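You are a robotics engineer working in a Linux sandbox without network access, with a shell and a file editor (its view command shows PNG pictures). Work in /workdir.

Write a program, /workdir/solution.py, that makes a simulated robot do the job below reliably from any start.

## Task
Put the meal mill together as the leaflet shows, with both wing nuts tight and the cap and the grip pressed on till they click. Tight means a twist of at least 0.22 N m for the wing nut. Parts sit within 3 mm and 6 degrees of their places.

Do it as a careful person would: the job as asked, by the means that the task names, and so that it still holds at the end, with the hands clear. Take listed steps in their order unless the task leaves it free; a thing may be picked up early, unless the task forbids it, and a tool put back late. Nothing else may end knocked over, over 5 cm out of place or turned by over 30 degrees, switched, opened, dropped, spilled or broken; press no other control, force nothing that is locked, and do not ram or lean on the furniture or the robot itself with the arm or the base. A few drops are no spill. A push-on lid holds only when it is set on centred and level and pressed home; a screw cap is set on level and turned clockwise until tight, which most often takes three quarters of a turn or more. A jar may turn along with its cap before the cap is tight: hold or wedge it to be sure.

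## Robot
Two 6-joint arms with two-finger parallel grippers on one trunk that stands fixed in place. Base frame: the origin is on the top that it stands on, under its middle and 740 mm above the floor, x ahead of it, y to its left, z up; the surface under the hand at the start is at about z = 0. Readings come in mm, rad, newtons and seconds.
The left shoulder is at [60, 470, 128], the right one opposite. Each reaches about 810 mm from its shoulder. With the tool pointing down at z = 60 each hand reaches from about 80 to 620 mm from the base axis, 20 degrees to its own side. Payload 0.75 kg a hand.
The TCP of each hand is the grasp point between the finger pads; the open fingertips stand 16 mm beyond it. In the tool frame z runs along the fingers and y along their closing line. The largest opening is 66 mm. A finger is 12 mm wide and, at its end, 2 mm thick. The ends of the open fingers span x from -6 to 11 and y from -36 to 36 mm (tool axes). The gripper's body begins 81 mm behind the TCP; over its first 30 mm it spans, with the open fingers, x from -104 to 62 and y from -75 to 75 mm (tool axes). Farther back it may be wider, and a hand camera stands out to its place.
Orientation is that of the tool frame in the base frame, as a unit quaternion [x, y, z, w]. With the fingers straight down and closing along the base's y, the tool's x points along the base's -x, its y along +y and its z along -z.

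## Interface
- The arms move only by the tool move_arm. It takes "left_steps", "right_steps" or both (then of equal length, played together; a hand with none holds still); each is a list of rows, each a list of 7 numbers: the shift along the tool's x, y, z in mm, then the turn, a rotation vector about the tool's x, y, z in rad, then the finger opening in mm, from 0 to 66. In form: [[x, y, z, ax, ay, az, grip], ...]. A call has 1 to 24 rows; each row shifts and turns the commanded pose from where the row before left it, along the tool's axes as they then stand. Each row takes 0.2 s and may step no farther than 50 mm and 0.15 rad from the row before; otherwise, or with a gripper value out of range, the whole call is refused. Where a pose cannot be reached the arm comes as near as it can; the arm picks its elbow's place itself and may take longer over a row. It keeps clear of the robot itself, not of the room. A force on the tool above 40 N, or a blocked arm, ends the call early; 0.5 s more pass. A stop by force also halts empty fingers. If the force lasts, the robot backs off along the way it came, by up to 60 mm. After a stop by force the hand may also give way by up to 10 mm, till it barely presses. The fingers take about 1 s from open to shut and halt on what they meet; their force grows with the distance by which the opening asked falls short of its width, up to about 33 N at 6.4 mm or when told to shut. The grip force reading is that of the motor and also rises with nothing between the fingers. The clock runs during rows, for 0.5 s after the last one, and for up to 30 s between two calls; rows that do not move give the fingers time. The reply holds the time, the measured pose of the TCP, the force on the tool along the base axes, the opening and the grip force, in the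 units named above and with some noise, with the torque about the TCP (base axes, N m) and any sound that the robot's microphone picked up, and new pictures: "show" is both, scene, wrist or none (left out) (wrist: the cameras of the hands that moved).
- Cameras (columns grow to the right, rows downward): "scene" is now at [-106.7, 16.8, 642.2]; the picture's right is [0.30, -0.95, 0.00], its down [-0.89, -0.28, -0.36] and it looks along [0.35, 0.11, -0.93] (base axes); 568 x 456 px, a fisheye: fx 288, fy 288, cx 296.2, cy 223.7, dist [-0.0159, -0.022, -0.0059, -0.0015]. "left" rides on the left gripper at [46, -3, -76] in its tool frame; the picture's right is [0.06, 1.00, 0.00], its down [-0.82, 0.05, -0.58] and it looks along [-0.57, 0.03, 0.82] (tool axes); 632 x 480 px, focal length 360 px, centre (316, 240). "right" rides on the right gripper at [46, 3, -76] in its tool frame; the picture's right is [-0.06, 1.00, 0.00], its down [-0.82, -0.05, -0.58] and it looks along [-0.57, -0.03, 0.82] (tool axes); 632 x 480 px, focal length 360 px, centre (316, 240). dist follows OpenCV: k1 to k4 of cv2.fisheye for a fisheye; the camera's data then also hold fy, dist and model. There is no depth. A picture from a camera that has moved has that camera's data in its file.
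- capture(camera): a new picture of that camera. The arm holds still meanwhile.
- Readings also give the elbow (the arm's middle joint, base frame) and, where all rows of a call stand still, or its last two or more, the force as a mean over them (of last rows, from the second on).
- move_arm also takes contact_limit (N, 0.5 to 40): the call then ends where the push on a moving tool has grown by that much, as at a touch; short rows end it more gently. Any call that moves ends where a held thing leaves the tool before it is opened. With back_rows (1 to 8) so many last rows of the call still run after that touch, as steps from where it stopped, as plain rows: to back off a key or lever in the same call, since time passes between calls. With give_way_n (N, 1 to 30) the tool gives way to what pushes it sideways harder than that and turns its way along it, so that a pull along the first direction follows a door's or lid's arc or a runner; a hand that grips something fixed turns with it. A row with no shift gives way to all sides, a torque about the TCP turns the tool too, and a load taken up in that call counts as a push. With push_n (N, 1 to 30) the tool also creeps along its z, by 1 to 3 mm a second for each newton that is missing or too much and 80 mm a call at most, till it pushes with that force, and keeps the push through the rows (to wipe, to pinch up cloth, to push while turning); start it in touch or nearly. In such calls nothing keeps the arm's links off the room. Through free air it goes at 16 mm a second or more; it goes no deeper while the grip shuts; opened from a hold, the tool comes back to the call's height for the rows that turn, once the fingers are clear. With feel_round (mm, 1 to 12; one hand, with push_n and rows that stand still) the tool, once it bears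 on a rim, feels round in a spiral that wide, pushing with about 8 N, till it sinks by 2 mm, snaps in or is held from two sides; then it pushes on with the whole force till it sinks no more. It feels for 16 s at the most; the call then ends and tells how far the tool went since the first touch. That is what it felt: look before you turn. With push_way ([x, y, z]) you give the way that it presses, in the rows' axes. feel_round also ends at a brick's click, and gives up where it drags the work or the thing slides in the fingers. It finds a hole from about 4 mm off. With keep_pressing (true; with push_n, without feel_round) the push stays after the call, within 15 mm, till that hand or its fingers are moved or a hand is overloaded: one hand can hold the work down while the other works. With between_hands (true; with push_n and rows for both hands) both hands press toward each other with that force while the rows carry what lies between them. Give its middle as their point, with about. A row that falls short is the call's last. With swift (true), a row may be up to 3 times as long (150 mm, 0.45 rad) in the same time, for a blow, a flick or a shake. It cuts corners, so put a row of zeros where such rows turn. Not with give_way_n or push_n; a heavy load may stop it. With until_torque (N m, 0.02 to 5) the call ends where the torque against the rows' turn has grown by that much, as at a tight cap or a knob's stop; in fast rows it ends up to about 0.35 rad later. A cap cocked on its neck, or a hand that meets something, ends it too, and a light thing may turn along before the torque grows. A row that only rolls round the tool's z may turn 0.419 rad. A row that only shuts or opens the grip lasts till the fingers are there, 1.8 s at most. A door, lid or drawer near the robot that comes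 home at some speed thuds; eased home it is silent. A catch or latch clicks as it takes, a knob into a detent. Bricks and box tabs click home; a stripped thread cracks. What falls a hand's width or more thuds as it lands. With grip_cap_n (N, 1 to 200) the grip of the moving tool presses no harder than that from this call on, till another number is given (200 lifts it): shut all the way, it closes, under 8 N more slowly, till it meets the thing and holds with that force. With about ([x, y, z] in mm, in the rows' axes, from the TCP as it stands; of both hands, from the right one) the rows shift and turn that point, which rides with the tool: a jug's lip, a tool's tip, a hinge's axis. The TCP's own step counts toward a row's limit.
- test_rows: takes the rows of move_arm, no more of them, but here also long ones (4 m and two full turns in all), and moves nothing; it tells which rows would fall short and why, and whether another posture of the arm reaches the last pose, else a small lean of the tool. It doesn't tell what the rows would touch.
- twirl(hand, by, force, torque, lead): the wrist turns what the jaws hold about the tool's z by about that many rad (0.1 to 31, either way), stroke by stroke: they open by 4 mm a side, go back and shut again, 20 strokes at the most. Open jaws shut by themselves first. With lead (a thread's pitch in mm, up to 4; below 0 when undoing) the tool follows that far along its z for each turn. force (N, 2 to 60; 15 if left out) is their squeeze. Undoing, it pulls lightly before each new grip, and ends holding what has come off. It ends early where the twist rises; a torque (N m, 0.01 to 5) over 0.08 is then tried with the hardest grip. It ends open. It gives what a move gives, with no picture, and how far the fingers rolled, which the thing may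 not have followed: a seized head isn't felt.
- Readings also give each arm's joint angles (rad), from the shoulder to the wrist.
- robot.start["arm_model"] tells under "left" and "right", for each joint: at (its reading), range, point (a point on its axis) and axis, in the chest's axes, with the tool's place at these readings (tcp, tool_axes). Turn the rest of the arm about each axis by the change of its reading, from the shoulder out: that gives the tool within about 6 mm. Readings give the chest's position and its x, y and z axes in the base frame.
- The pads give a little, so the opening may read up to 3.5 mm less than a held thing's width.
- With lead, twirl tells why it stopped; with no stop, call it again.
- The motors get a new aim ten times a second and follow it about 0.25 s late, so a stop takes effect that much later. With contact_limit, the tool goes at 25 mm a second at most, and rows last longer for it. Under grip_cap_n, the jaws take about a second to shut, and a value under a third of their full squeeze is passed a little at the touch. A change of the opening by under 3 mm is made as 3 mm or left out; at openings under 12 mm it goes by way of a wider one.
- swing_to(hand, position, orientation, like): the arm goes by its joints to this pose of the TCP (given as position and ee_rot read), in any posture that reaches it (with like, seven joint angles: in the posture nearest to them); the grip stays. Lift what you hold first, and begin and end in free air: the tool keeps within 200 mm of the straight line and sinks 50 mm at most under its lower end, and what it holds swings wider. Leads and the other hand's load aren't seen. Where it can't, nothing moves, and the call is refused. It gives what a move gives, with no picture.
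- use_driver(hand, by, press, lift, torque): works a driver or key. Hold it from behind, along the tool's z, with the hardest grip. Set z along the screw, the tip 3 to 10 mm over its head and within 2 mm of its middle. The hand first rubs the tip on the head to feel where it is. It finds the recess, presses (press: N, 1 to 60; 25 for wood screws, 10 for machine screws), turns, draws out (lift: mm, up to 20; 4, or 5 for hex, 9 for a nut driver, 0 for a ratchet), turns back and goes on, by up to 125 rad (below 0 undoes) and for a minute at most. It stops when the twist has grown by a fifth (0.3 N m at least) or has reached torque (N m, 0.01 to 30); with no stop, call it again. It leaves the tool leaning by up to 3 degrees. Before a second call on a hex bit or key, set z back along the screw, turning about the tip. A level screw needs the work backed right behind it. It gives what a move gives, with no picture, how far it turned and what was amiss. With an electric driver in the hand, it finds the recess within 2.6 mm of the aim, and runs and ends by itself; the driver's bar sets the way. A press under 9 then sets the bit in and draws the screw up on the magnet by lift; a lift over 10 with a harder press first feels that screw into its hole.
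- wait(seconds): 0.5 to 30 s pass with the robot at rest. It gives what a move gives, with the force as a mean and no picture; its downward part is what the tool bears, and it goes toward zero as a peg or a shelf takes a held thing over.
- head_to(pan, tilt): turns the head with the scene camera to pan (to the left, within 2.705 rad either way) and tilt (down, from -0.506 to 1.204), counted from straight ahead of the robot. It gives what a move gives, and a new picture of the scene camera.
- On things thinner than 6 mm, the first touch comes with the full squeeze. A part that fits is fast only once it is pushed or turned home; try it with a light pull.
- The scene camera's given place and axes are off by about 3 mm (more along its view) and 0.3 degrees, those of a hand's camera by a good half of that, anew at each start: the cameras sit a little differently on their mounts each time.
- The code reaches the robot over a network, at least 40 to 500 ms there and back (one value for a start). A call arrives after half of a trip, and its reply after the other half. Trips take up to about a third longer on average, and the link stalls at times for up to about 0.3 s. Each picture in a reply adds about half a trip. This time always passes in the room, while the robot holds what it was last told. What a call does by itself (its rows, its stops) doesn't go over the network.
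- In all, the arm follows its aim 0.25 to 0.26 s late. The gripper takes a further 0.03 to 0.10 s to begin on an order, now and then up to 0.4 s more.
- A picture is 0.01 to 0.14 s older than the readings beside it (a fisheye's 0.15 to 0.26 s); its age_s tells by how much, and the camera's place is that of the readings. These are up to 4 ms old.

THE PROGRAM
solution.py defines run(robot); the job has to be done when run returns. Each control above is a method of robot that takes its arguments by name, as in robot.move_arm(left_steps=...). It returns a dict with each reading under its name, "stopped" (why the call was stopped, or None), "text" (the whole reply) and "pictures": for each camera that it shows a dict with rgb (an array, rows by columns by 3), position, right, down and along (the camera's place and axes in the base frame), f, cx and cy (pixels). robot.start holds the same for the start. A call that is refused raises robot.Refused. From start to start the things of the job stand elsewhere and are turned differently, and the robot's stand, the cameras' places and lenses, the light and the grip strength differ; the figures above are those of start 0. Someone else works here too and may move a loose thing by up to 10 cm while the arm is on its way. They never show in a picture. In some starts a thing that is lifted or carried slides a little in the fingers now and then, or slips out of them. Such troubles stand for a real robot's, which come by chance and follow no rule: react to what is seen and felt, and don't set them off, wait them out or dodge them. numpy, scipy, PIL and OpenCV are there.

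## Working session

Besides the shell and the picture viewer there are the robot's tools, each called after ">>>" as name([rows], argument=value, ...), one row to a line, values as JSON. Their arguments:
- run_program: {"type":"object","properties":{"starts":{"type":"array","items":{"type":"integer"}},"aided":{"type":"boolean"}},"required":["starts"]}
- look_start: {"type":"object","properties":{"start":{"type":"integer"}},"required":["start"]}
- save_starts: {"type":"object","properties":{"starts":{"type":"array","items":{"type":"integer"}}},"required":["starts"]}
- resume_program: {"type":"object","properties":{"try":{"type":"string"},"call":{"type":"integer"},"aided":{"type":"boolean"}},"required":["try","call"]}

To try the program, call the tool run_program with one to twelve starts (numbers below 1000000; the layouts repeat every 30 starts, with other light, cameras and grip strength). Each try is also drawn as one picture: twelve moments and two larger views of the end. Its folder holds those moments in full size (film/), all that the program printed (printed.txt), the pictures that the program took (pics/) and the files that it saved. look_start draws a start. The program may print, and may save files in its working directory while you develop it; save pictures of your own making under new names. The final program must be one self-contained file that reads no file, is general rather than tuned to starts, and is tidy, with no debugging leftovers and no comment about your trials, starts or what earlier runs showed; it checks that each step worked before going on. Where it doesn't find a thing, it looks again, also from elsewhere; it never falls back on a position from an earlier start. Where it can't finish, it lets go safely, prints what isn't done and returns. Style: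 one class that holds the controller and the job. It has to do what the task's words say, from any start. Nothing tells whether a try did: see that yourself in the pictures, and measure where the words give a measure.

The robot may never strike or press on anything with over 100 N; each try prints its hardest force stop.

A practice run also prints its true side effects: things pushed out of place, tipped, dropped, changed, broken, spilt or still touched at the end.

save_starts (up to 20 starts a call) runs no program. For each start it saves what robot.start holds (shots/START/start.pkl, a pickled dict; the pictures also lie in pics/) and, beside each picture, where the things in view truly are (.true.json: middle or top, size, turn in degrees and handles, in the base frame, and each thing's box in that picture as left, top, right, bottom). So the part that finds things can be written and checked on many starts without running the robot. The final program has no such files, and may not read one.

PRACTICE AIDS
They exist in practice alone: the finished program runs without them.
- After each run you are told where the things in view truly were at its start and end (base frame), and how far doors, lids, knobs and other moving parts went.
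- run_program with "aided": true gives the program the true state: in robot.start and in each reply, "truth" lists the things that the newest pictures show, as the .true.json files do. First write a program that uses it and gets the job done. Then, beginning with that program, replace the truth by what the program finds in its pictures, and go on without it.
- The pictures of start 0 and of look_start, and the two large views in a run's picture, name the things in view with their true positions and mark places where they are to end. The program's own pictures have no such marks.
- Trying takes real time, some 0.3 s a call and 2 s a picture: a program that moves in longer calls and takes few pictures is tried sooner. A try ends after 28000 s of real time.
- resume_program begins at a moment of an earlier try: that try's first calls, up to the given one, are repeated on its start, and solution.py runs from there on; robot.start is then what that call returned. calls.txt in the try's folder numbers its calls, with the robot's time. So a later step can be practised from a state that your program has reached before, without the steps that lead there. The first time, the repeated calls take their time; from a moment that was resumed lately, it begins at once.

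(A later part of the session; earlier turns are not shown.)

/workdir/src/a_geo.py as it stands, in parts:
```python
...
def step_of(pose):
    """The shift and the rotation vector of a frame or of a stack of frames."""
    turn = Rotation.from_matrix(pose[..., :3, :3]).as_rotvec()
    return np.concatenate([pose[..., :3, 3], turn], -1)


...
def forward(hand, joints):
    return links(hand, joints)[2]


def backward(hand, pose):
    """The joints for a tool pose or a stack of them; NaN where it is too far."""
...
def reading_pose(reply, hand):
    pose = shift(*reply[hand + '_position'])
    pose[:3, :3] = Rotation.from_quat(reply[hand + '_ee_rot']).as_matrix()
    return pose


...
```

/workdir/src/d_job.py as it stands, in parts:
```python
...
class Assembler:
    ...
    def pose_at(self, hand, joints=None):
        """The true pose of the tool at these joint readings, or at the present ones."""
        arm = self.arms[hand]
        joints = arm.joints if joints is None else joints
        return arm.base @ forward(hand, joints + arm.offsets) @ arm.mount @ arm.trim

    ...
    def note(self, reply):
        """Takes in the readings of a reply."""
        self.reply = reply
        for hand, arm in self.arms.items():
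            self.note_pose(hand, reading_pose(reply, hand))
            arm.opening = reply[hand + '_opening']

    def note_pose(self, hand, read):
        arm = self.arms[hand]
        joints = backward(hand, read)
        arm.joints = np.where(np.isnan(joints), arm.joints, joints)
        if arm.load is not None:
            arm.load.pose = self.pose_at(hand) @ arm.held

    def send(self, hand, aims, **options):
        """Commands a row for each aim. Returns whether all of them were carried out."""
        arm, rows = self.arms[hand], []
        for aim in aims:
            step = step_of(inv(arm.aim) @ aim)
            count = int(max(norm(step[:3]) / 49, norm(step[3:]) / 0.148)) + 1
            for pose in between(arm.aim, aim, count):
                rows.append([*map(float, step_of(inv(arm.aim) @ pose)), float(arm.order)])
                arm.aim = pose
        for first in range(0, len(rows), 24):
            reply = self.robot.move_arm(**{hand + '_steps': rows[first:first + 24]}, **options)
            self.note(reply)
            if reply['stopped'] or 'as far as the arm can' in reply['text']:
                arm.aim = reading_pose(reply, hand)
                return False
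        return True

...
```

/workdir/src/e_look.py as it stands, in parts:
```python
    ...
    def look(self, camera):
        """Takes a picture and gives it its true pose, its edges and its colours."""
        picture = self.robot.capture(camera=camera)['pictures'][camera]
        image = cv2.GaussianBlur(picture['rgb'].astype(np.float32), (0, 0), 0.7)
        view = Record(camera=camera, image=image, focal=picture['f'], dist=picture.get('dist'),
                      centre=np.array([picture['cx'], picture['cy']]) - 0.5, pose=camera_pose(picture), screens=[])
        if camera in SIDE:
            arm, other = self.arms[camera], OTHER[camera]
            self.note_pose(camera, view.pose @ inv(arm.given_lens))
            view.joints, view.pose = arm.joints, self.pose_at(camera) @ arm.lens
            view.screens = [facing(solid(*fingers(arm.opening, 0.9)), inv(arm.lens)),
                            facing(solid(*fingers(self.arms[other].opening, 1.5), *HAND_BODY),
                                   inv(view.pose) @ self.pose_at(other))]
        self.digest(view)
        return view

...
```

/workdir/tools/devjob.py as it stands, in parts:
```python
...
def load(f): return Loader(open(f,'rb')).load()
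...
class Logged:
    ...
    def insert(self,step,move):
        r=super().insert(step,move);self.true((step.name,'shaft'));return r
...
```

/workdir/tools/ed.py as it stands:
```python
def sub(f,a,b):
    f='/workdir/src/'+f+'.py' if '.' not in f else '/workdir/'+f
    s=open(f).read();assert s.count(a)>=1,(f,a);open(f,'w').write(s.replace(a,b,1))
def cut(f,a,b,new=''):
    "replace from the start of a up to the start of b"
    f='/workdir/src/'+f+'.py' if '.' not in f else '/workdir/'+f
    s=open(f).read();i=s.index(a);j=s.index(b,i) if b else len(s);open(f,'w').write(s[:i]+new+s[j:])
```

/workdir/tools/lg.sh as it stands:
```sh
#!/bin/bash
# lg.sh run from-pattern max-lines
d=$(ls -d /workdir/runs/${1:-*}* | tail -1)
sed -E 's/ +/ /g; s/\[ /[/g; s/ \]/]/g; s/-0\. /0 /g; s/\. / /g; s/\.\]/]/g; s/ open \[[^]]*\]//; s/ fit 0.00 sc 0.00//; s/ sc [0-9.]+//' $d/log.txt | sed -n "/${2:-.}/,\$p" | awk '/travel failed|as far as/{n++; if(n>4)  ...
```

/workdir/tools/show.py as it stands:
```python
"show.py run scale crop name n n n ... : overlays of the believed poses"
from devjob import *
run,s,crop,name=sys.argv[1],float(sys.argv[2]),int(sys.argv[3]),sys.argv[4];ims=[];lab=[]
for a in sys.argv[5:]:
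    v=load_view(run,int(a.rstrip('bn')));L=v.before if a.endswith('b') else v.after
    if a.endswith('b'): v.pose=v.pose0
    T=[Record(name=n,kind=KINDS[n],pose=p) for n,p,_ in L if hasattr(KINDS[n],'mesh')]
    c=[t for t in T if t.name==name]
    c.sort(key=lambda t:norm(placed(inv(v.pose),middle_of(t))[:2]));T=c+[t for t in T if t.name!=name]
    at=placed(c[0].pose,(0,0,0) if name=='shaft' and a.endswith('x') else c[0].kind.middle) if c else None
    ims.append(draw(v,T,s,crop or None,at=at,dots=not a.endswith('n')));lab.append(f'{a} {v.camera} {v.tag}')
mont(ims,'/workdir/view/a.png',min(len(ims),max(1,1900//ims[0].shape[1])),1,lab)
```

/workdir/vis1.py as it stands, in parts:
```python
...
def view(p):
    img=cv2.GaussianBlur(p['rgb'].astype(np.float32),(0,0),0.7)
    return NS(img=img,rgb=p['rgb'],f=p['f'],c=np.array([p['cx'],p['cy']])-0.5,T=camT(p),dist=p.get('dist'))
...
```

>>> resume_program(try="runs/020_start0", call=304, aided=true)

```text
start 0: the program ran to its end; ended at 862 s after 103 calls; force stops 0; side effects: quern hopper is still touched; picture: runs/021_start0/film.png
truly, at the start (base frame, mm): meal pan middle [182.0, -166.0, 17.0], turned -11.0 degrees; mill shaft middle [110.0, 101.0, 104.0], turned -65.0 degrees; cone burr middle [290.0, -228.0, 17.0], turned 63.0 degrees; ring burr middle [52.0, -144.0, 14.0], turned -121.0 degrees; feed worm middle [246.0, -434.0, 16.0], turned 166.0 degrees; hopper middle [395.0, 190.0, 33.0], turned -90.0 degrees; spacer middle [325.0, 68.0, 10.0], turned 69.0 degrees; spacer middle [267.0, 361.0, 22.0], turned 140.0 degrees; bridge middle [547.0, -212.0, 17.0], turned -71.0 degrees; bush middle [209.0, 371.0, 23.0], turned -16.0 degrees; setting ring middle [350.0, -308.0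, 7.0], turned -178.0 degrees; crank middle [522.0, -38.0, 23.0], turned 129.0 degrees; wing nut middle [158.0, 282.0, 8.0], turned -94.0 degrees; wing nut middle [356.0, 435.0, 8.0], turned 10.0 degrees; crank grip middle [335.0, 342.0, 15.0], turned -82.0 degrees; shaft cap middle [152.0, -295.0, 10.0], turned 66.0 degrees
truly, at the end (base frame, mm): meal pan middle [321.0, -31.0, 25.0], turned -90.0 degrees; mill shaft middle [340.0, -30.0, 150.0], turned -88.0 degrees; cone burr middle [340.0, -30.0, 97.0], turned 91.0 degrees; ring burr middle [340.0, -30.0, 94.0], turned 90.0 degrees; feed worm middle [340.0, -30.0, 130.0], turned -87.0 degrees; hopper middle [343.0, -35.0, 189.0], turned -89.0 degrees; spacer middle [325.0, 68.0, 10.0], turned 69.0 degrees; spacer middle [267.0, 361.0, 22.0], turned 140.0 degrees; bridge middle [547.0, -212.0, 17.0], turned -71.0 degrees; bush middle [209.0, 371.0, 23.0], turned -16.0 degrees; setting ring middle [350.0, -308.0, 7.0], turned -178.0 degrees; crank middle [522.0, -38.0, 23.0], turned 129.0 degrees; wing nut middle [158.0, 282.0, 8.0], turned -94.0 degrees; wing nut middle [356.0, 435.0, 8.0], turned 10.0 degrees; crank grip middle [335.0, 342.0, 15.0], turned -82.0 degrees; shaft cap middle [152.0, -295.0, 10.0], turned 66.0 degrees
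```

```bash
cd /workdir && tools/lg.sh 021 "STAGE 5" 60
```

```text
STAGE 5 hopper
 308 inspect hopper d=[0.7 2 -2.2] r=[0 0 0.2] fit 0.76 [308]
 plan hopper left pitch 0 final True moves 1 drop 0 to [0 0 0] 0.0s
 312 pre-grasp d=[0.7 0.4 0.2] r=[0 -0.1 -0.1] fit 0.65 [312]
 316 grasp d=[-0.6 -0.1 -0] r=[0.1 0.2 -0.1] 
 319 in hand d=[-1.4 0.5 -0.2] r=[1.7 0.3 -0.6] fit 0.48 [319]
 325 entry d=[6.6 -1.1 0.9] r=[0 -0.1 -1.1] fit 0.75 [324, 325]
 328 sighted d=[0.1 0.3 -2.5] r=[0.8 0.5 -0.4] fit 0.75 [327, 328]
 332 settled 0.46 d=[0 0.6 -0.5] r=[0 0 0.2] fit 0.75 
 334 sighted d=[0.9 -0.6 -0.9] r=[0 0 0.3] fit 0.77 [333, 334]
 339 settled 1.35 d=[0.4 -0.4 2.9] r=[0 -0.3 -0.2] fit 0.77 
 341 sighted d=[1.1 -1.6 2.5] r=[0 -0.2 -0.2] fit 0.76 [340, 341]
 344 settled 0.57 d=[-0.2 -0.3 1.2] r=[0 -0.1 -0] fit 0.76 
 345 gate 50 short 5.6 d=[0.9 -0.4 5.6] r=[-0.2 -0.6 -0.1] fit 0.76 
 348 sighted d=[2.1 -0.2 -0.7] r=[1.3 -1.6 0.2] fit 0.76 [347, 348]
 352 settled 0.59 d=[0.8 0 -0.3] r=[-0.1 -0.2 0.1] fit 0.76 
 354 sighted d=[1.4 -1.2 -0.9] r=[0 0.1 0.2] fit 0.74 [353, 354]
 357 settled 0.42 d=[0.2 0.1 0.8] r=[-0.2 0.2 0.1] fit 0.74 
 359 sighted d=[1.1 -1.4 1.1] r=[-0.2 0.3 0.2] fit 0.73 [358, 359]
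 364 settled 0.59 d=[-0.7 -0.4 -0.9] r=[0.1 0.4 -0] fit 0.73 
 365 gate 50 short 6.0 d=[1.9 -1 6] r=[-0.5 -0.9 0] fit 0.73 
 368 sighted d=[3.9 -0.9 -1.6] r=[0.9 -2.5 0.4] fit 0.75 [367, 368]
 373 settled 0.62 d=[0.3 0.6 0.1] r=[0.3 0 -0.2] fit 0.75 
 375 sighted d=[1.1 0 -0.2] r=[0.5 0.4 0.2] fit 0.75 [374, 375]
 378 settled 0.47 d=[0.4 -0.4 1.1] r=[-0.2 -0.1 0] fit 0.75 
 380 sighted d=[0.7 -1.4 0.1] r=[0.2 -0.2 0] fit 0.77 [379, 380]
 385 settled 1.29 d=[0 -0.9 2.8] r=[-0.3 -0.1 0] fit 0.77 
 386 gate 50 short 5.9 d=[1.2 -0.9 5.9] r=[-0.4 -0.6 -0.1] fit 0.77 
 389 sighted d=[2.5 -1.5 1.9] r=[1 -2.2 0.4] fit 0.74 [388, 389]
 392 settled 0.38 d=[-0.1 0 -0.8] r=[0.1 0.1 -0.1] fit 0.74 
 394 sighted d=[0.6 -1.2 -0.8] r=[0.2 0.4 -0.1] fit 0.78 [393, 394]
 398 settled 0.52 d=[0.4 -0.7 0.3] r=[-0.2 -0.3 0] fit 0.78 
 400 sighted d=[1.1 -2.1 0.3] r=[-0.1 -0.2 -0.1] fit 0.78 [399, 400]
 405 settled 1.18 d=[-1.3 -0.3 0.1] r=[-0.1 0 -0.2] fit 0.78 
 406 gate 50 short 6.3 d=[1.2 -3.6 6.3] r=[-0.6 -0.6 -0.3] fit 0.78 
 TRUE mill shaft [340 -30 150] y-88 t0 ; hopper [343 -34 189] y-89 t2
FAILED
CHECKPOINT end call 407 real 243 (robot 222) clock 862
```

```bash
cd /workdir && python tools/show.py 021 3 630 hopper 340 341 347 348 399 400; python - <<'E'
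import sys;sys.path.insert(0,'/workdir/tools')
from devjob import *
L=pickle.load(open('/workdir/runs/021_start0/calls.pkl','rb'))
for c in L:
    if 325<c['n']<366:
        r=c['reply'];print(c['n'],c['name'],len(c['args'].get('left_steps',[])),np.round(r['left_position'],1),'F',np.round(r['left_wrist_force'],1),'aim-pos',np.round(c['aim']['left'][:3,3]-r['left_position'],1),r['left_opening'])
E
```

```text
326 move_arm 13 [305.2   4.2 207.6] F [ 4.7 -9.   0.7] aim-pos [-3.5 -0.5 21. ] 2.4
329 move_arm 7 [303.9   3.1 211.9] F [ 0.3 -0.6  2.3] aim-pos [-1.5 -1.7  7.9] 2.4
330 move_arm 7 [304.4   4.7 206.6] F [-1.3  4.9 -1.3] aim-pos [-1.  -3.2 11.2] 2.4
331 move_arm 7 [305.5   2.9 211.9] F [1.6 0.7 0.9] aim-pos [-1.6 -2.5  8.2] 2.4
332 move_arm 7 [304.9   3.7 208.9] F [1.5 0.1 1.5] aim-pos [-1.3 -3.   9.1] 2.4
335 move_arm 7 [306.    3.4 211.3] F [ 1.6 -0.7  1.7] aim-pos [-2.1 -2.9  7.4] 2.4
336 move_arm 7 [306.5   2.7 210.3] F [0.  0.  1.4] aim-pos [-3.3 -2.3  7.1] 2.4
337 move_arm 7 [304.8   3.7 207. ] F [-1.3  3.9 -0.6] aim-pos [-2.6 -2.7  9.9] 2.4
338 move_arm 7 [304.3   2.8 208.8] F [ 1.1 -2.1  0.5] aim-pos [-1.8 -2.  10.3] 2.4
339 move_arm 7 [305.5   3.1 212.4] F [ 0.6 -0.5  2. ] aim-pos [-2.3 -1.9  7.4] 2.4
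342 move_arm 7 [306.6   4.4 209.6] F [ 0.6 -0.8  2.2] aim-pos [-3.4 -3.2  8.2] 2.4
343 move_arm 7 [304.6   2.6 209.6] F [0.  0.  0.9] aim-pos [-2.4 -2.4  8.4] 2.4
344 move_arm 7 [305.2   2.9 211. ] F [ 0.5 -0.2  2.4] aim-pos [-2.3 -2.3  7.2] 2.4
345 move_arm 5 [305.8   2.9 204. ] F [-0.4  0.5  7.8] aim-pos [-2.7 -2.4  2.3] 2.4
346 move_arm 3 [305.2   3.1 208.8] F [-1.4  4.7 -3.1] aim-pos [-1.6 -3.3 17.9] 2.4
349 move_arm 8 [306.4   3.4 209.5] F [0.1 0.7 1. ] aim-pos [-3.2 -2.5  7.6] 2.4
350 move_arm 7 [304.7   2.8 209. ] F [ 1.3 -0.8  2.8] aim-pos [-2.2 -1.9  8.2] 2.4
351 move_arm 7 [305.8   3.9 208.8] F [ 0.6 -1.1  2.1] aim-pos [-2.7 -2.6  8.9] 2.4
352 move_arm 7 [306.1   3.3 209.2] F [ 2.2 -2.9  1.3] aim-pos [-3.2 -2.5  9.2] 2.4
355 move_arm 7 [304.1   2.2 212.1] F [-0.2 -0.7  0.2] aim-pos [-1.9 -1.5  7.2] 2.4
356 move_arm 7 [305.1   3.9 209.8] F [ 1.8 -1.7  2.1] aim-pos [-1.9 -2.4  7.9] 2.4
357 move_arm 7 [305.6   3.4 211. ] F [ 1.1 -0.2  1.1] aim-pos [-2.2 -2.5  7. ] 2.4
360 move_arm 7 [306.7   3.  210.7] F [0.  0.4 1. ] aim-pos [-3.5 -2.3  6.3] 2.4
361 move_arm 7 [306.2   3.7 209. ] F [ 0.8 -0.5  0.5] aim-pos [-4.  -2.8  7.3] 2.4
362 move_arm 7 [305.    2.6 210.5] F [1.4 0.6 1.2] aim-pos [-3.4 -2.1  6.4] 2.4
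363 move_arm 7 [305.6   4.  210.1] F [0.5 0.6 2.7] aim-pos [-3.7 -3.   6.2] 2.4
364 move_arm 7 [305.1   2.7 209.2] F [-0.4  0.9  0.8] aim-pos [-3.3 -2.4  6.9] 2.4
365 move_arm 5 [306.4   2.5 204. ] F [ 1.2 -0.8  9.1] aim-pos [-4.4 -2.1  1.6] 2.6
```

View /workdir/view/a.png

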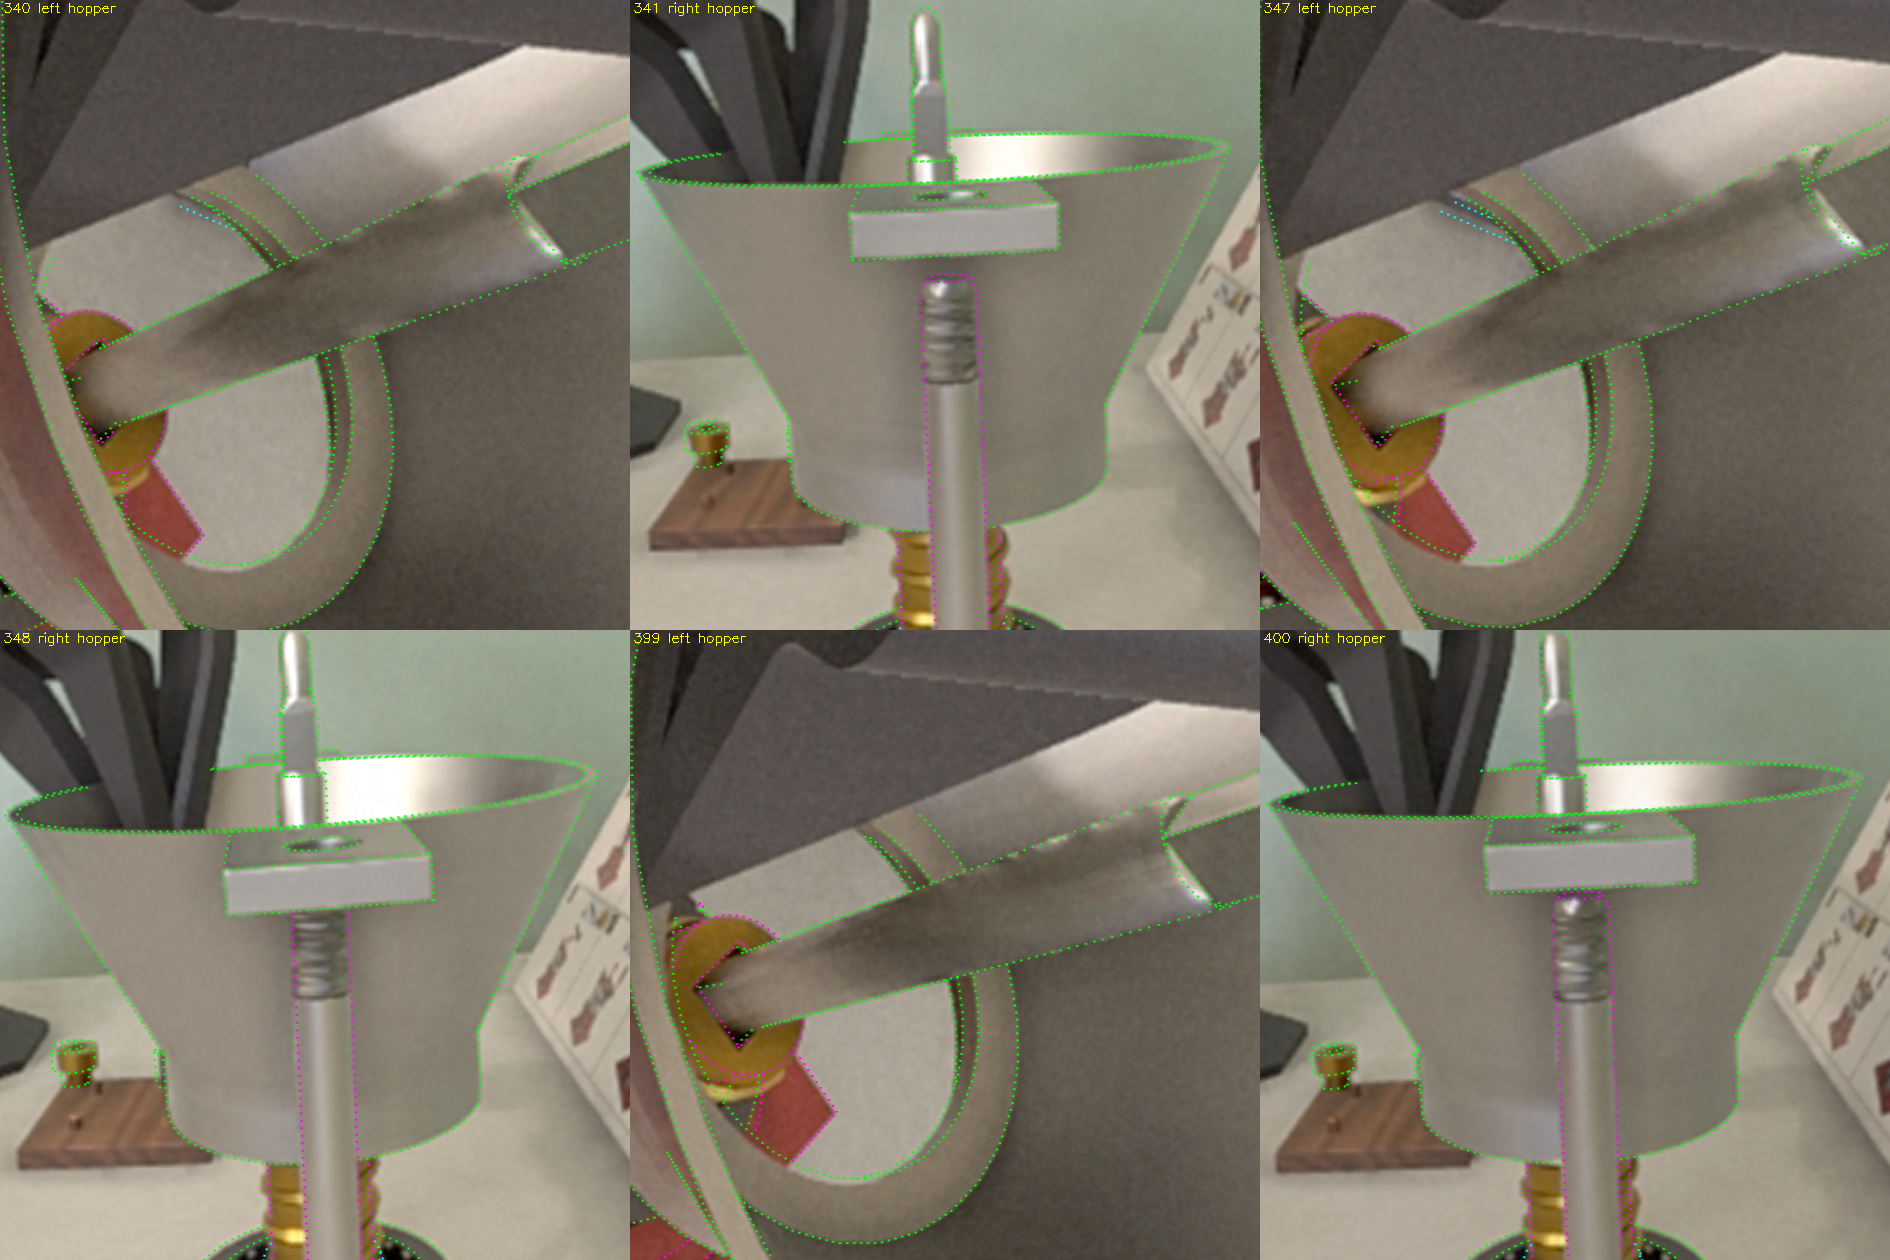

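```bash
cd /workdir && python - <<'E'
import sys;sys.path.insert(0,'/workdir/tools')
from devjob import *
for run in('021','020'):
    d=glob.glob(f'runs/{run}*')[0];L=pickle.load(open(d+'/calls.pkl','rb'))
    for f in sorted(glob.glob(d+'/v/*.pkl'))[(0 if run=='021' else 25)::(2 if run=='021' else 4)]:
        v=Record(**pickle.load(open(f,'rb')))
        if v.camera=='scene':continue
        prev=[c for c in L if c['n']<v.n]
        if not prev: continue
        c=prev[-1];P=reading_pose(c['reply'],v.camera);Q=forward(v.camera,v.joints)
        e=step_of(inv(P)@Q);nxt=[c for c in L if c['n']>v.n]
        print(run,v.n,v.camera,'moved' if v.camera+'_steps' in c['args'] else 'still',(Q-P)[:3,3].round(1),np.degrees(P[:3,:3]@e[3:]).round(2),((v.joints-backward(v.camera,P))*1000).round(0))
print(c['reply']['text'])
E
```

```text
021 308 left moved [2.1 1.8 1.1] [-0.03  0.07 -0.02] [-7.  1. -6. -1.  3. -8.]
021 319 left moved [ 0.7 -1.   1.2] [-0.08  0.04 -0.06] [ 0.  1. -6.  2.  4. -2.]
021 325 right moved [ 1.3 -2.4 -1.8] [ 0.1   0.02 -0.15] [ -9.   0.   7.   6.  -1. -12.]
021 328 right still [ 1.2 -2.4 -1.4] [ 0.03 -0.04 -0.03] [ -8.   0.   5.   4.   1. -11.]
021 334 right still [ 1.3 -2.8 -1.4] [ 0.14  0.01 -0.1 ] [-10.  -1.   7.   7.   1. -13.]
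021 341 right still [ 1.3 -2.2 -1.8] [ 0.14 -0.03 -0.12] [ -8.   0.   7.   7.  -2. -13.]
021 348 right still [ 1.  -2.6 -1.5] [ 0.11  0.04 -0.08] [ -9.  -1.   7.   7.   1. -12.]
021 354 right still [ 1.1 -2.5 -1.5] [ 0.12  0.06 -0.04] [ -9.   0.   6.   7.   2. -13.]
021 359 right still [ 1.4 -2.5 -1.7] [ 0.12  0.05 -0.02] [-10.   1.   6.   7.   2. -14.]
021 368 right still [ 1.4 -2.5 -1.7] [ 0.07  0.02 -0.17] [ -9.  -0.   6.   5.  -0. -10.]
021 375 right still [ 1.3 -2.5 -1.5] [ 0.08 -0.02 -0.13] [ -9.  -0.   6.   5.  -0. -11.]
021 380 right still [ 1.3 -2.6 -1.5] [ 0.08 -0.02 -0.12] [ -9.  -0.   7.   5.   0. -12.]
021 389 right still [ 1.4 -2.6 -1.4] [ 0.02 -0.11 -0.13] [ -8.  -1.   6.   3.  -1. -11.]
021 394 right still [ 1.4 -2.6 -1.4] [ 0.02 -0.12 -0.12] [ -8.  -1.   6.   3.  -1. -11.]
021 400 right still [ 1.4 -2.6 -1.4] [ 0.02  0.02 -0.05] [ -9.   0.   5.   4.   2. -11.]
020 64 right moved [ 1.8 -0.7  0.4] [0.08 0.11 0.08] [-5.  6. -9.  5.  3. -7.]
020 76 left moved [3.3 1.6 0.4] [ 0.08  0.11 -0.06] [-11.  -1.   0.   1.   1. -13.]
020 93 left still [ 1.2  1.1 -1. ] [ 0.    0.11 -0.05] [ -6.   0.   3.  11.  -2. -14.]
020 111 right moved [ 1.8  0.3 -0.1] [0.07 0.18 0.08] [ -9.   4.  -4.   9.   1. -17.]
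020 140 right moved [ 1.2 -1.5  0.7] [0.05 0.01 0.01] [-6. -3.  1. -1. -0. -6.]
020 156 left still [ 2.2  1.  -0.7] [ 0.    0.18 -0.06] [-6.  6. -6.  3.  7. -3.]
020 179 left still [ 2.2  1.  -1.1] [-0.04  0.13 -0.06] [-6.  5. -3.  3.  4. -5.]
020 234 right moved [ 1.6  1.7 -1.2] [-0.03  0.22 -0.17] [ -2.  12. -10.   2.   0.  -2.]
020 262 right moved [-0.5 -0.9 -1.6] [-0.12 -0.02 -0.13] [ 1. -0.  5. -3. -0.  6.]
020 291 right moved [ 3.7 -1.3 -1.3] [ 0.17  0.03 -0.07] [-14.   5.   0.  -4.   4. -12.]
020 308 left moved [2.2 1.6 0.6] [-0.02  0.06 -0.  ] [-6.  2. -5. -1.  2. -7.]
020 323 right moved [ 1.6 -2.5 -1.9] [ 0.09  0.01 -0.1 ] [ -9.   1.   6.   6.   0. -13.]
020 335 right still [ 1.1 -2.6 -1.4] [ 0.05 -0.02 -0.16] [ -8.  -1.   7.   4.  -1. -10.]
020 350 right still [ 1.5 -2.5 -1.5] [ 0.11  0.01 -0.09] [ -9.   1.   5.   6.   1. -12.]
clock: 740.6
left_position: [310.7, 2.6, 210.4]
left_ee_rot: [-0.349, 0.905, -0.237, 0.054]
left_wrist_force: [-1.0, 2.4, -2.0]
left_moment: [0.13, 0.18, 0.04]
left_opening: 2.6
left_finger_force: 33.0
left_joint angles: [1.1, 0.269, 0.0, 1.353, -0.065, 1.033, 1.854]
left_elbow: [121.8, 348.0, 402.0]
right_position: [335.4, -162.0, 210.9]
right_ee_rot: [0.662, -0.645, -0.27, -0.27]
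right_wrist_force: [-0.6, 0.5, -0.1]
right_moment: [-0.02, -0.01, -0.05]
right_opening: 66.0
right_finger_force: 0.0
right_joint angles: [0.543, -0.082, 0.0, 1.922, 0.803, 1.011, -1.396]
right_elbow: [90.1, -451.9, 431.8]
left joints allow a turn about the tool's z of: [4.887, -1.222]
chest position: [0.1, 0.1, 127.9]
chest axes: [[1.0, 0.0, 0.0], [0.0, 1.0, 0.0], [0.0, 0.0, 1.0]]
head pan, tilt: [0.0, 1.101]
```

```bash
cd /workdir && python - <<'E'
import sys;sys.path.insert(0,'/workdir/tools')
from devjob import *
for run in('020',):
    d=glob.glob(f'runs/{run}*')[0];L=pickle.load(open(d+'/calls.pkl','rb'));A=load(d+'/ck_0.pkl')['state']['arms']
    for h in SIDE: print(h,A[h].given_lens[:3,3],A[h].lens[:3,3])
    rows=[]
    for f in sorted(glob.glob(d+'/v/*.pkl'))[::3]:
        v=Record(**pickle.load(open(f,'rb')))
        if v.camera=='scene':continue
        c=[c for c in L if c['n']<v.n][-1];P=reading_pose(c['reply'],v.camera);Q=forward(v.camera,v.joints)
        e=step_of(inv(P)@Q);ja=np.array(c['reply'][v.camera+'_joint angles'])[[0,1,3,4,5,6]];F=forward(v.camera,ja)
        print(v.n,v.camera[0],'pic-read base',(Q-P)[:3,3].round(1),'tool',e[:3].round(1),'| fk(joints)-read',(F-P)[:3,3].round(1),'pos',P[:3,3].round())
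E
```

```text
left [ 44.66  -2.7  -76.43] [ 47.49  -0.85 -74.72]
right [ 44.97   2.36 -74.52] [ 45.03   1.21 -76.85]
12 l pic-read base [ 0.5  0.9 -0.3] tool [0.3 1.  0.2] | fk(joints)-read [-0.2  0.2  0.4] pos [142. 156. 280.]
19 l pic-read base [ 2.   2.1 -0. ] tool [2.5 1.4 0. ] | fk(joints)-read [0.1 0.3 0.1] pos [377. 144. 304.]
25 l pic-read base [ 2.3 -1.5  1.2] tool [ 1.8 -2.4  0.3] | fk(joints)-read [0.  0.1 0.6] pos [288. -65. 307.]
33 r pic-read base [ 1.9 -0.9  0.5] tool [ 1.4  1.6 -0.3] | fk(joints)-read [-0.7 -0.   0.2] pos [423. -77. 346.]
39 r pic-read base [-0.   0.1 -0.2] tool [0.1 0.1 0.2] | fk(joints)-read [ 0.5 -0.1 -0.3] pos [138. -17. 281.]
45 r pic-read base [-0.3 -1.1 -0.5] tool [ 0.9 -0.8  0.2] | fk(joints)-read [-0.3  0.2 -0. ] pos [ 102. -154.  283.]
52 l pic-read base [3.9 0.1 1.4] tool [ 4.  -0.2  0.8] | fk(joints)-read [0.  0.3 0. ] pos [536. 361. 325.]
62 r pic-read base [ 1.3 -1.1  0.3] tool [ 1.6 -0.2  0.6] | fk(joints)-read [-0.2 -0.  -0.3] pos [ 318. -485.  322.]
69 r pic-read base [ 1.3 -0.1  0.7] tool [-0.6  0.9 -1.1] | fk(joints)-read [ 0.  -0.2 -0.2] pos [  49. -260.  320.]
82 r pic-read base [ 1.3 -2.1 -1.2] tool [ 2.4 -1.   0.8] | fk(joints)-read [-0.4 -0.1  0.7] pos [114.  93. 172.]
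93 l pic-read base [ 1.2  1.1 -1. ] tool [0.9 1.6 0.6] | fk(joints)-read [ 0.   0.5 -0.4] pos [274.  77. 147.]
106 r pic-read base [ 0.6 -1.1  0.7] tool [ 0.9 -1.1 -0.4] | fk(joints)-read [-0.1  0.2  0.1] pos [ 160. -198.  145.]
122 r pic-read base [ 2.4 -0.7  0.3] tool [2.3 0.8 0.4] | fk(joints)-read [-0.1  0.3 -0.1] pos [180. -32.  34.]
144 r pic-read base [-0.5  0.7 -1.7] tool [1.8 0.5 0.5] | fk(joints)-read [-0.4 -0.1 -0.2] pos [ 266. -214.   53.]
156 l pic-read base [ 2.2  1.  -0.7] tool [ 1.6  1.8 -0.7] | fk(joints)-read [-0.2  0.3 -0.1] pos [359.  59. 250.]
178 r pic-read base [-0.6 -0.3 -1.4] tool [ 1.4 -0.3  0.5] | fk(joints)-read [ 0.1 -0.1 -0.4] pos [344. -30. 182.]
193 l pic-read base [ 2.3  1.  -1.1] tool [ 1.9  1.9 -0.4] | fk(joints)-read [ 0.1 -0.2 -0.9] pos [359.  56. 249.]
239 r pic-read base [ 1.6  1.5 -1.2] tool [ 1.9  1.7 -0.1] | fk(joints)-read [0.2 0.1 0.1] pos [ 250. -433.   63.]
262 r pic-read base [-0.5 -0.9 -1.6] tool [ 1.6 -0.6  0.7] | fk(joints)-read [-0.2  0.6  0.1] pos [317. -40. 170.]
286 r pic-read base [ 3.3 -1.4 -1.5] tool [ 3.3  0.3 -2. ] | fk(joints)-read [-0.  -0.3 -0.2] pos [  84. -158.   42.]
298 r pic-read base [-0.9 -0.5 -2.2] tool [ 2.3 -0.2  0.6] | fk(joints)-read [ 0.2 -0.3  0.1] pos [337. -30. 132.]
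312 l pic-read base [ 1.1 -1.4 -0. ] tool [ 0.1 -1.6  0.7] | fk(joints)-read [ 0.3  0.1 -0.1] pos [350. 233.  84.]
323 r pic-read base [ 1.6 -2.5 -1.9] tool [ 3.2 -1.5 -0.4] | fk(joints)-read [-0.1 -0.2  0.2] pos [ 337. -163.  215.]
334 l pic-read base [ 1.1 -1.5 -0.1] tool [ 0.2 -1.6  0.9] | fk(joints)-read [-0.3 -0.5 -0.5] pos [307.   3. 208.]
344 r pic-read base [ 1.5 -2.6 -1.6] tool [ 3.  -1.4 -0.7] | fk(joints)-read [ 0.3 -0.4 -0.9] pos [ 336. -162.  211.]
```

```bash
cd /workdir && cat > /tmp/reg.py <<'E'
import sys;sys.path.insert(0,'/workdir/tools')
from devjob import *
for d in sorted(glob.glob('runs/0*'))[-8:]:
    if not os.path.exists(d+'/calls.pkl') or not os.path.exists(d+'/ck_0.pkl'): continue
    L=pickle.load(open(d+'/calls.pkl','rb'));A=load(d+'/ck_0.pkl')['state']['arms']
    R={h:[] for h in SIDE}
    for f in sorted(glob.glob(d+'/v/*.pkl')):
        v=Record(**pickle.load(open(f,'rb')))
        if v.camera=='scene':continue
        c=[c for c in L if c['n']<v.n][-1];P=reading_pose(c['reply'],v.camera);Q=forward(v.camera,v.joints)
        R[v.camera].append((P,Q))
    for h in SIDE:
        P=np.array([r[0] for r in R[h]]);Q=np.array([r[1] for r in R[h]]);y=(Q-P)[:,:3,3].ravel()
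        I=np.tile(np.eye(3),(len(P),1,1))
        for name,X in (('a+Rb',[I,P[:,:3,:3]]),('a+Rb+s',[I,P[:,:3,:3],P[:,:3,3:]/1000]),):
            X=np.concatenate(X,2).reshape(len(y),-1);x=np.linalg.lstsq(X,y,rcond=None)[0]
            print(d,h,len(P),name,x.round(2),'rms %.2f -> %.2f'%(y.std(),(y-X@x).std()))
E
python /tmp/reg.py
```

```text
runs/014_start0 left 15 a+Rb [ 2.1  -0.07  0.48  1.76 -0.02  0.4 ] rms 1.39 -> 0.22
runs/014_start0 left 15 a+Rb+s [ 1.96 -0.16  0.23  1.75 -0.01  0.28  0.5 ] rms 1.39 -> 0.21
runs/014_start0 right 25 a+Rb [ 1.44 -0.43 -1.55  1.41  0.3  -1.45] rms 1.08 -> 0.48
runs/014_start0 right 25 a+Rb+s [ 1.29 -0.33 -1.71  1.36  0.3  -1.48  0.59] rms 1.08 -> 0.48
runs/018_start2 left 21 a+Rb [-0.56 -1.49  0.34 -0.42  1.34  0.3 ] rms 1.18 -> 0.15
runs/018_start2 left 21 a+Rb+s [-0.68 -1.54  0.18 -0.45  1.34  0.24  0.39] rms 1.18 -> 0.15
runs/018_start2 right 53 a+Rb [-0.81 -1.01 -1.14 -0.56  1.   -1.28] rms 0.92 -> 0.16
runs/018_start2 right 53 a+Rb+s [-0.84 -0.99 -1.17 -0.56  1.   -1.3   0.09] rms 0.92 -> 0.16
runs/019_start2 left 44 a+Rb [-0.55 -1.49  0.3  -0.42  1.33  0.23] rms 0.98 -> 0.17
runs/019_start2 left 44 a+Rb+s [-0.46 -1.49  0.31 -0.38  1.32  0.15 -0.3 ] rms 0.98 -> 0.17
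runs/019_start2 right 44 a+Rb [-0.82 -0.98 -1.   -0.55  1.   -1.19] rms 0.90 -> 0.18
runs/019_start2 right 44 a+Rb+s [-0.88 -0.97 -1.01 -0.57  0.99 -1.16  0.16] rms 0.90 -> 0.18
runs/020_start0 left 31 a+Rb [ 1.93  0.09  0.58  1.77 -0.11  0.49] rms 1.30 -> 0.25
runs/020_start0 left 31 a+Rb+s [ 1.93  0.09  0.57  1.77 -0.11  0.48  0.01] rms 1.30 -> 0.25
runs/020_start0 right 46 a+Rb [ 1.4  -0.49 -1.45  1.45  0.24 -1.47] rms 1.29 -> 0.21
runs/020_start0 right 46 a+Rb+s [ 1.38 -0.48 -1.47  1.45  0.24 -1.48  0.06] rms 1.29 -> 0.21
```

```bash
cd /workdir && python - <<'E'
import sys;sys.path.insert(0,'tools')
from ed import *
sub('e_look',"            self.note_pose(camera, view.pose @ inv(arm.given_lens))\n","")
cut('d_job',"        for hand, arm in self.arms.items():\n            self.note_pose","    def send(","""        for hand, arm in self.arms.items():
            joints = backward(hand, reading_pose(reply, hand))
            arm.joints = np.where(np.isnan(joints), arm.joints, joints)
            arm.opening = reply[hand + '_opening']
            if arm.load is not None:
                arm.load.pose = self.pose_at(hand) @ arm.held

""")
E
grep -n note_pose src/*.py tools/devjob.py; cat cfg.json
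```

```text
{"restore":"020","first":5,"last":11}
```

>>> resume_program(try="runs/020_start0", call=304, aided=true)

```text
start 0: the program ran to its end; ended at 1291 s after 357 calls; force stops 0; side effects: quern nut2 is still touched; picture: runs/022_start0/film.png
truly, at the start (base frame, mm): meal pan middle [182.0, -166.0, 17.0], turned -11.0 degrees; mill shaft middle [110.0, 101.0, 104.0], turned -65.0 degrees; cone burr middle [290.0, -228.0, 17.0], turned 63.0 degrees; ring burr middle [52.0, -144.0, 14.0], turned -121.0 degrees; feed worm middle [246.0, -434.0, 16.0], turned 166.0 degrees; hopper middle [395.0, 190.0, 33.0], turned -90.0 degrees; spacer middle [325.0, 68.0, 10.0], turned 69.0 degrees; spacer middle [267.0, 361.0, 22.0], turned 140.0 degrees; bridge middle [547.0, -212.0, 17.0], turned -71.0 degrees; bush middle [209.0, 371.0, 23.0], turned -16.0 degrees; setting ring middle [350.0, -308.0, 7.0], turned -178.0 degrees; crank middle [522.0, -38.0, 23.0], turned 129.0 degrees; wing nut middle [158.0, 282.0, 8.0], turned -94.0 degrees; wing nut middle [356.0, 435.0, 8.0], turned 10.0 degrees; crank grip middle [335.0, 342.0, 15.0], turned -82.0 degrees; shaft cap middle [152.0, -295.0, 10.0], turned 66.0 degrees
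truly, at the end (base frame, mm): meal pan middle [321.0, -31.0, 25.0], turned -90.0 degrees; mill shaft middle [340.0, -30.0, 150.0], turned -89.0 degrees; cone burr middle [340.0, -30.0, 97.0], turned 91.0 degrees; ring burr middle [340.0, -30.0, 94.0], turned 90.0 degrees; feed worm middle [340.0, -30.0, 130.0], turned -88.0 degrees; hopper middle [340.0, -30.0, 132.0], turned -31.0 degrees; spacer middle [341.0, 45.0, 83.0], turned -65.0 degrees; bridge middle [340.0, -30.0, 170.0], turned -89.0 degrees; bush middle [340.0, -30.0, 176.0], turned 158.0 degrees; setting ring middle [350.0, -308.0, 7.0], turned -178.0 degrees; crank middle [522.0, -38.0, 23.0], turned 129.0 degrees; wing nut middle [158.0, 282.0, 8.0], turned -94.0 degrees; wing nut middle [340.0, 44.0, 213.0], turned -148.0 degrees; crank grip middle [335.0, 342.0, 15.0], turned -82.0 degrees; shaft cap middle [152.0, -295.0, 10.0], turned 66.0 degrees; shaft block middle [122.0, 74.0, 13.0], turned -65.0 degrees
```

```bash
cd /workdir && tools/lg.sh 022 "STAGE 5" 110
```

```text
STAGE 5 hopper
 308 inspect hopper d=[-1.5 0.1 -2.7] r=[0 0 119.8] fit 0.65 [308]
 plan hopper left pitch 20 final True moves 1 drop 0 to [0 0 0] 0.1s
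 311 pre-grasp d=[-1.4 0.3 2.2] r=[0.2 -0.1 -0.2] fit 0.67 [311]
 314 grasp d=[0.4 -0.1 -0.1] r=[0.2 -0.7 -0.2] 
 317 in hand d=[-1.6 -1.7 -1.8] r=[0 -0.7 -1.2] fit 0.39 [317]
 323 entry d=[-1.9 0.8 -5.2] r=[0 1.6 -0.8] fit 0.68 [322, 323]
 326 sighted d=[1.2 1.1 -1.3] r=[0.3 0.1 0.3] fit 0.50 [325, 326]
 331 settled 1.28 d=[-0.2 -0.5 2.5] r=[-0.3 0.1 0.1] fit 0.50 
 333 sighted d=[-0.5 -0.2 2.2] r=[-0.1 0 0.1] fit 0.51 [332, 333]
 338 settled 1.15 d=[-0.8 0.8 1.9] r=[0.2 -0.1 -0.1] fit 0.51 
 340 sighted d=[-0.6 1 1.2] r=[0.1 0 0.1] fit 0.51 [339, 340]
 345 settled 1.51 d=[0.3 0.1 -3] r=[0.2 0 -0] fit 0.51 
 346 gate 50 short 0.6 d=[-0.9 -0.3 0.6] r=[0 0 0] fit 0.51 
 349 gate 10 short 3.1 d=[-0.6 -0.8 3.1] r=[-0.2 -0.2 0.2] fit 0.51 
 350 seat short 3.3 d=[-1 -1 -0.7] r=[-0.1 -0.2 -0.1] fit 0.51 
 354 seated d=[-0.6 -1 0.1] r=[0 0 0.9] fit 0.54 [353, 354]
 TRUE mill shaft [340 -30 150] y-88 t0 ; hopper [339 -31 132] y-32 t0
CHECKPOINT 6 call 354 real 116 (robot 108) clock 749
STAGE 6 spacer
 357 inspect spacer d=[-1.4 0.3 -0.1] r=[0 0 4.2] fit 0.72 [357]
 plan spacer left pitch -12 final True moves 1 drop 0 to [0 0 0] 0.7s
 360 pre-grasp d=[0.4 0.5 -0.4] r=[0 0 -0] fit 0.59 [360]
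 362 grasp d=[0.4 -0.1 -0.4] r=[0 -0.1 -0.1] 
 365 in hand d=[0.3 -0.1 -3.3] r=[0.3 0 0.1] fit 0.72 [365]
 373 sighted d=[2.4 -2.2 -0.7] r=[0.8 0.5 0.3] fit 0.74 [372, 373]
 378 settled 0.94 d=[-0.1 -0.5 1.9] r=[-0.3 -0.1 0.2] fit 0.74 
 380 sighted d=[0 -0.5 2.3] r=[-0.4 0.4 0.2] fit 0.69 [379, 380]
 382 settled 0.55 d=[-0.6 0.2 0.4] r=[0.2 0.2 0.1] fit 0.69 
 384 sighted d=[0 0 0.6] r=[0.4 -0.2 0.2] fit 0.71 [383, 384]
 385 gate 44 short 0.7 d=[-0.1 -0.9 0.7] r=[0 -0.3 0] fit 0.71 
 388 seat short 0.8 d=[-0.2 -0.6 -3.2] r=[-0.1 -0.2 0.1] fit 0.71 
 392 seated d=[0.2 -0.5 0.1] r=[0 0 0.3] fit 0.26 [391, 392]
 TRUE mill shaft [340 -30 150] y-88 t0 ; spacer [341 45 83] y-65 t0
CHECKPOINT 7 call 392 real 195 (robot 181) clock 830
STAGE 7 spacer
 397 inspect spacer d=[-0.1 1.7 -0] r=[0 0 4.9] fit 0.54 [397]
 plan spacer left pitch -44 final True moves 1 drop 2 to [0 0 0] 2.3s
 401 pre-grasp d=[-0.7 2.8 -0.5] r=[0 0 0.1] fit 0.32 [401]
 403 grasp d=[0.5 -0.8 0.5] r=[0.3 -0.2 0.2] 
 406 in hand d=[-0.1 -1.9 -0.9] r=[-1.9 -0.3 -0] fit 0.72 [406]
 414 sighted d=[2.4 0.9 -3.1] r=[1.8 0.8 0.3] fit 0.65 [413, 414]
 417 settled 0.23 d=[0.2 0.1 -0.2] r=[0.1 0.2 0] fit 0.65 
 419 sighted d=[0.3 0.1 -0.5] r=[0.1 0.4 -0] fit 0.65 [418, 419]
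 420 gate 44 short -0.5 d=[-0.1 -0.4 -0.5] r=[0.3 -0.1 0.2] fit 0.65 
 423 seat short 1.3 d=[-0.3 -0.4 3.3] r=[0 -0.3 -0.1] fit 0.65 
 [424 move_arm] None heard: thud
 427 seated d=[-0.3 0.1 0.4] r=[0 -0.1 -0.3] fit 0.04 [426, 427]
 TRUE mill shaft [340 -30 150] y-88 t0 ; spacer [341 -104 83] y126 t0 ; spacer [341 45 83] y-65 t0
CHECKPOINT 8 call 427 real 278 (robot 256) clock 919
STAGE 8 bridge
 431 inspect bridge d=[1.2 2.8 -0.4] r=[0 0 0.4] fit 0.66 [431]
 plan bridge right pitch -24 final True moves 1 drop 0 to [0 0 0] 0.0s
 435 pre-grasp d=[1.3 -1.5 -0.1] r=[0.1 0 0.2] fit 0.83 [435]
 437 grasp d=[0.2 -0.1 0.9] r=[0 -0.3 0.2] 
 440 in hand d=[-0.4 0.4 -4.6] r=[0.6 0.2 -0.1] fit 0.79 [440]
 447 sighted d=[2.7 1.3 -0.8] r=[-1.3 2.7 -0] fit 0.82 [446, 447]
 449 settled 0.53 d=[-0.5 0.2 0] r=[0.1 0 0.1] fit 0.82 
 451 sighted d=[0.8 -0.6 -1] r=[-0.1 -1.6 0.2] fit 0.83 [450, 451]
 454 settled 0.50 d=[0.2 -0.4 -0.4] r=[0.1 0.1 0.4] fit 0.83 
 456 sighted d=[-0.1 0.3 0.3] r=[0.1 1.5 0.4] fit 0.84 [455, 456]
 461 settled 0.47 d=[0.1 0.5 0] r=[0.1 0.2 0.1] fit 0.84 
 462 gate 64 short -0.6 d=[0.7 -0.1 -0.6] r=[0.1 0.1 -0.1] fit 0.84 
 465 gate 24 short 0.5 d=[0.9 -1.3 0.5] r=[0 -0.2 -0.1] fit 0.84 
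 467 seat short 8.1 d=[1.7 -1 4.1] r=[0.8 -0.6 -0.3] fit 0.84 
 471 seated d=[-1.6 -0.1 2.6] r=[-0.1 0.1 -0.2] fit 0.22 [470, 471]
 TRUE mill shaft [340 -30 150] y-88 t0 ; bridge [340 -31 170] y-89 t0
CHECKPOINT 9 call 471 real 376 (robot 347) clock 1023
STAGE 9 bush
 475 inspect bush d=[-1.2 -0.2 -0.4] r=[0 0 2.2] fit 0.94 [475]
 plan bush left pitch -40 final True moves 1 drop 2 to [0 0 0] 31.5s
 570 pre-grasp d=[-0.9 -0.7 -0.8] r=[0 0 -0.1] fit 0.54 [570]
 572 grasp d=[0.9 -0.1 -0.1] r=[0.3 -0.1 0] 
 575 in hand d=[-0.1 2 -3.3] r=[1.5 0.3 0.1] fit 0.69 [575]
 582 sighted d=[4 -3.3 2] r=[0.9 0.4 0] fit 0.81 [581, 582]
 584 settled 0.28 d=[-0.3 -0.2 0] r=[-0.3 0.1 -0.2] fit 0.81 
 586 sighted d=[0 -0.8 -0.6] r=[0.2 0.4 0.4] fit 0.85 [585, 586]
 588 settled 0.54 d=[0.2 0 1.1] r=[-0.2 0 0.4] fit 0.85 
 590 sighted d=[0.2 0 1.3] r=[-0.1 0.2 0.7] fit 0.86 [589, 590]
 591 gate 64 short 0.8 d=[-1.5 -0.4 0.8] r=[0.1 0.1 -0.1] fit 0.86 
 593 gate 34 short -0.0 d=[-1.1 -1 -0] r=[0 0.2 0.1] fit 0.86 
 595 gate 10 short 4.4 d=[-2.3 -1.1 4.4] r=[-0.2 -0.1 -0.4] fit 0.86 
 598 sighted d=[-2.9 -1.2 2] r=[0 0.1 -0.5] fit 0.85 [597, 598]
 600 settled 0.60 d=[0.6 0.3 1.1] r=[0.1 -0.2 -0] fit 0.85 
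 602 sighted d=[-0.1 -0.5 0.3] r=[0.5 -0.6 3.9] fit 0.85 [601, 602]
 603 settled 0.51 d=[-0.1 -0.1 1.1] r=[-0.4 0 0.1] fit 0.85 
 605 sighted d=[0.2 -0.5 1.4] r=[-0.4 -0.1 0.7] fit 0.89 [604, 605]
 606 gate 10 short -0.1 d=[-0.3 -0.6 -0.1] r=[0.3 -0.1 -0.1] fit 0.89 
 607 seat short -0.4 d=[-0.3 -0.4 1.6] r=[0.3 0 0] fit 0.89 
 611 seated d=[0.4 0.3 -0.8] r=[-0.3 -0.1 2.2] fit 0.27 [610, 611]
 TRUE mill shaft [340 -30 150] y-89 t0 ; bush [340 -30 176] y158 t0
CHECKPOINT 10 call 611 real 524 (robot 481) clock 1165
STAGE 10 wing nut
 615 inspect wing nut d=[-2.9 2.3 -0.2] r=[0 0 1] fit 0.64 [615]
 plan wing nut left pitch 47 final False moves 2 drop 0 to [261 191 0] 0.1s
 619 pre-grasp d=[0.2 -3.3 -1.4] r=[0 0 0.9] fit 0.62 [619]
 621 grasp d=[0.2 -0.6 -0.2] r=[-0.1 -0.1 -0.1] 
 624 in hand d=[-0.2 1.3 -0.7] r=[2.3 0.7 -0.2] fit 0.66 [624]
 629 set down d=[0.3 1 0.2] r=[0 0.1 0] fit 0.81 [627]
 633 inspect wing nut d=[-2 1.1 -0.1] r=[0 0 -0.3] fit 0.73 [633]
 plan wing nut left pitch 12 final True moves 1 drop 0 to [0 0 0] 0.1s
 637 pre-grasp d=[-1.1 -3.5 0.5] r=[0 0 -0.4] fit 0.84 [637]
 639 grasp d=[1.3 0 0.5] r=[-0.2 -0.1 0.3] 
 642 in hand d=[-1.1 -0.4 -2.5] r=[0.6 0.5 -0.3] fit 0.85 [642]
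 649 sighted d=[0.7 1.2 1.6] r=[0.6 1.3 -0.7] fit 0.76 [648, 649]
 654 settled 0.66 d=[0.1 -0.4 -1.3] r=[0.2 0 -0] fit 0.76 
 656 sighted d=[0.7 -0.6 -2.3] r=[0.2 0.6 -0.5] fit 0.77 [655, 656]
 657 settled 0.37 d=[0 0.3 -0.7] r=[-0.1 0.4 0.2] fit 0.77 
 659 sighted d=[0 0.2 -0.2] r=[0 0.1 0.2] fit 0.75 [658, 659]
 660 gate 14 short 2.3 d=[0.5 -0.6 2.3] r=[-0.5 -0.3 0.2] fit 0.75 
```

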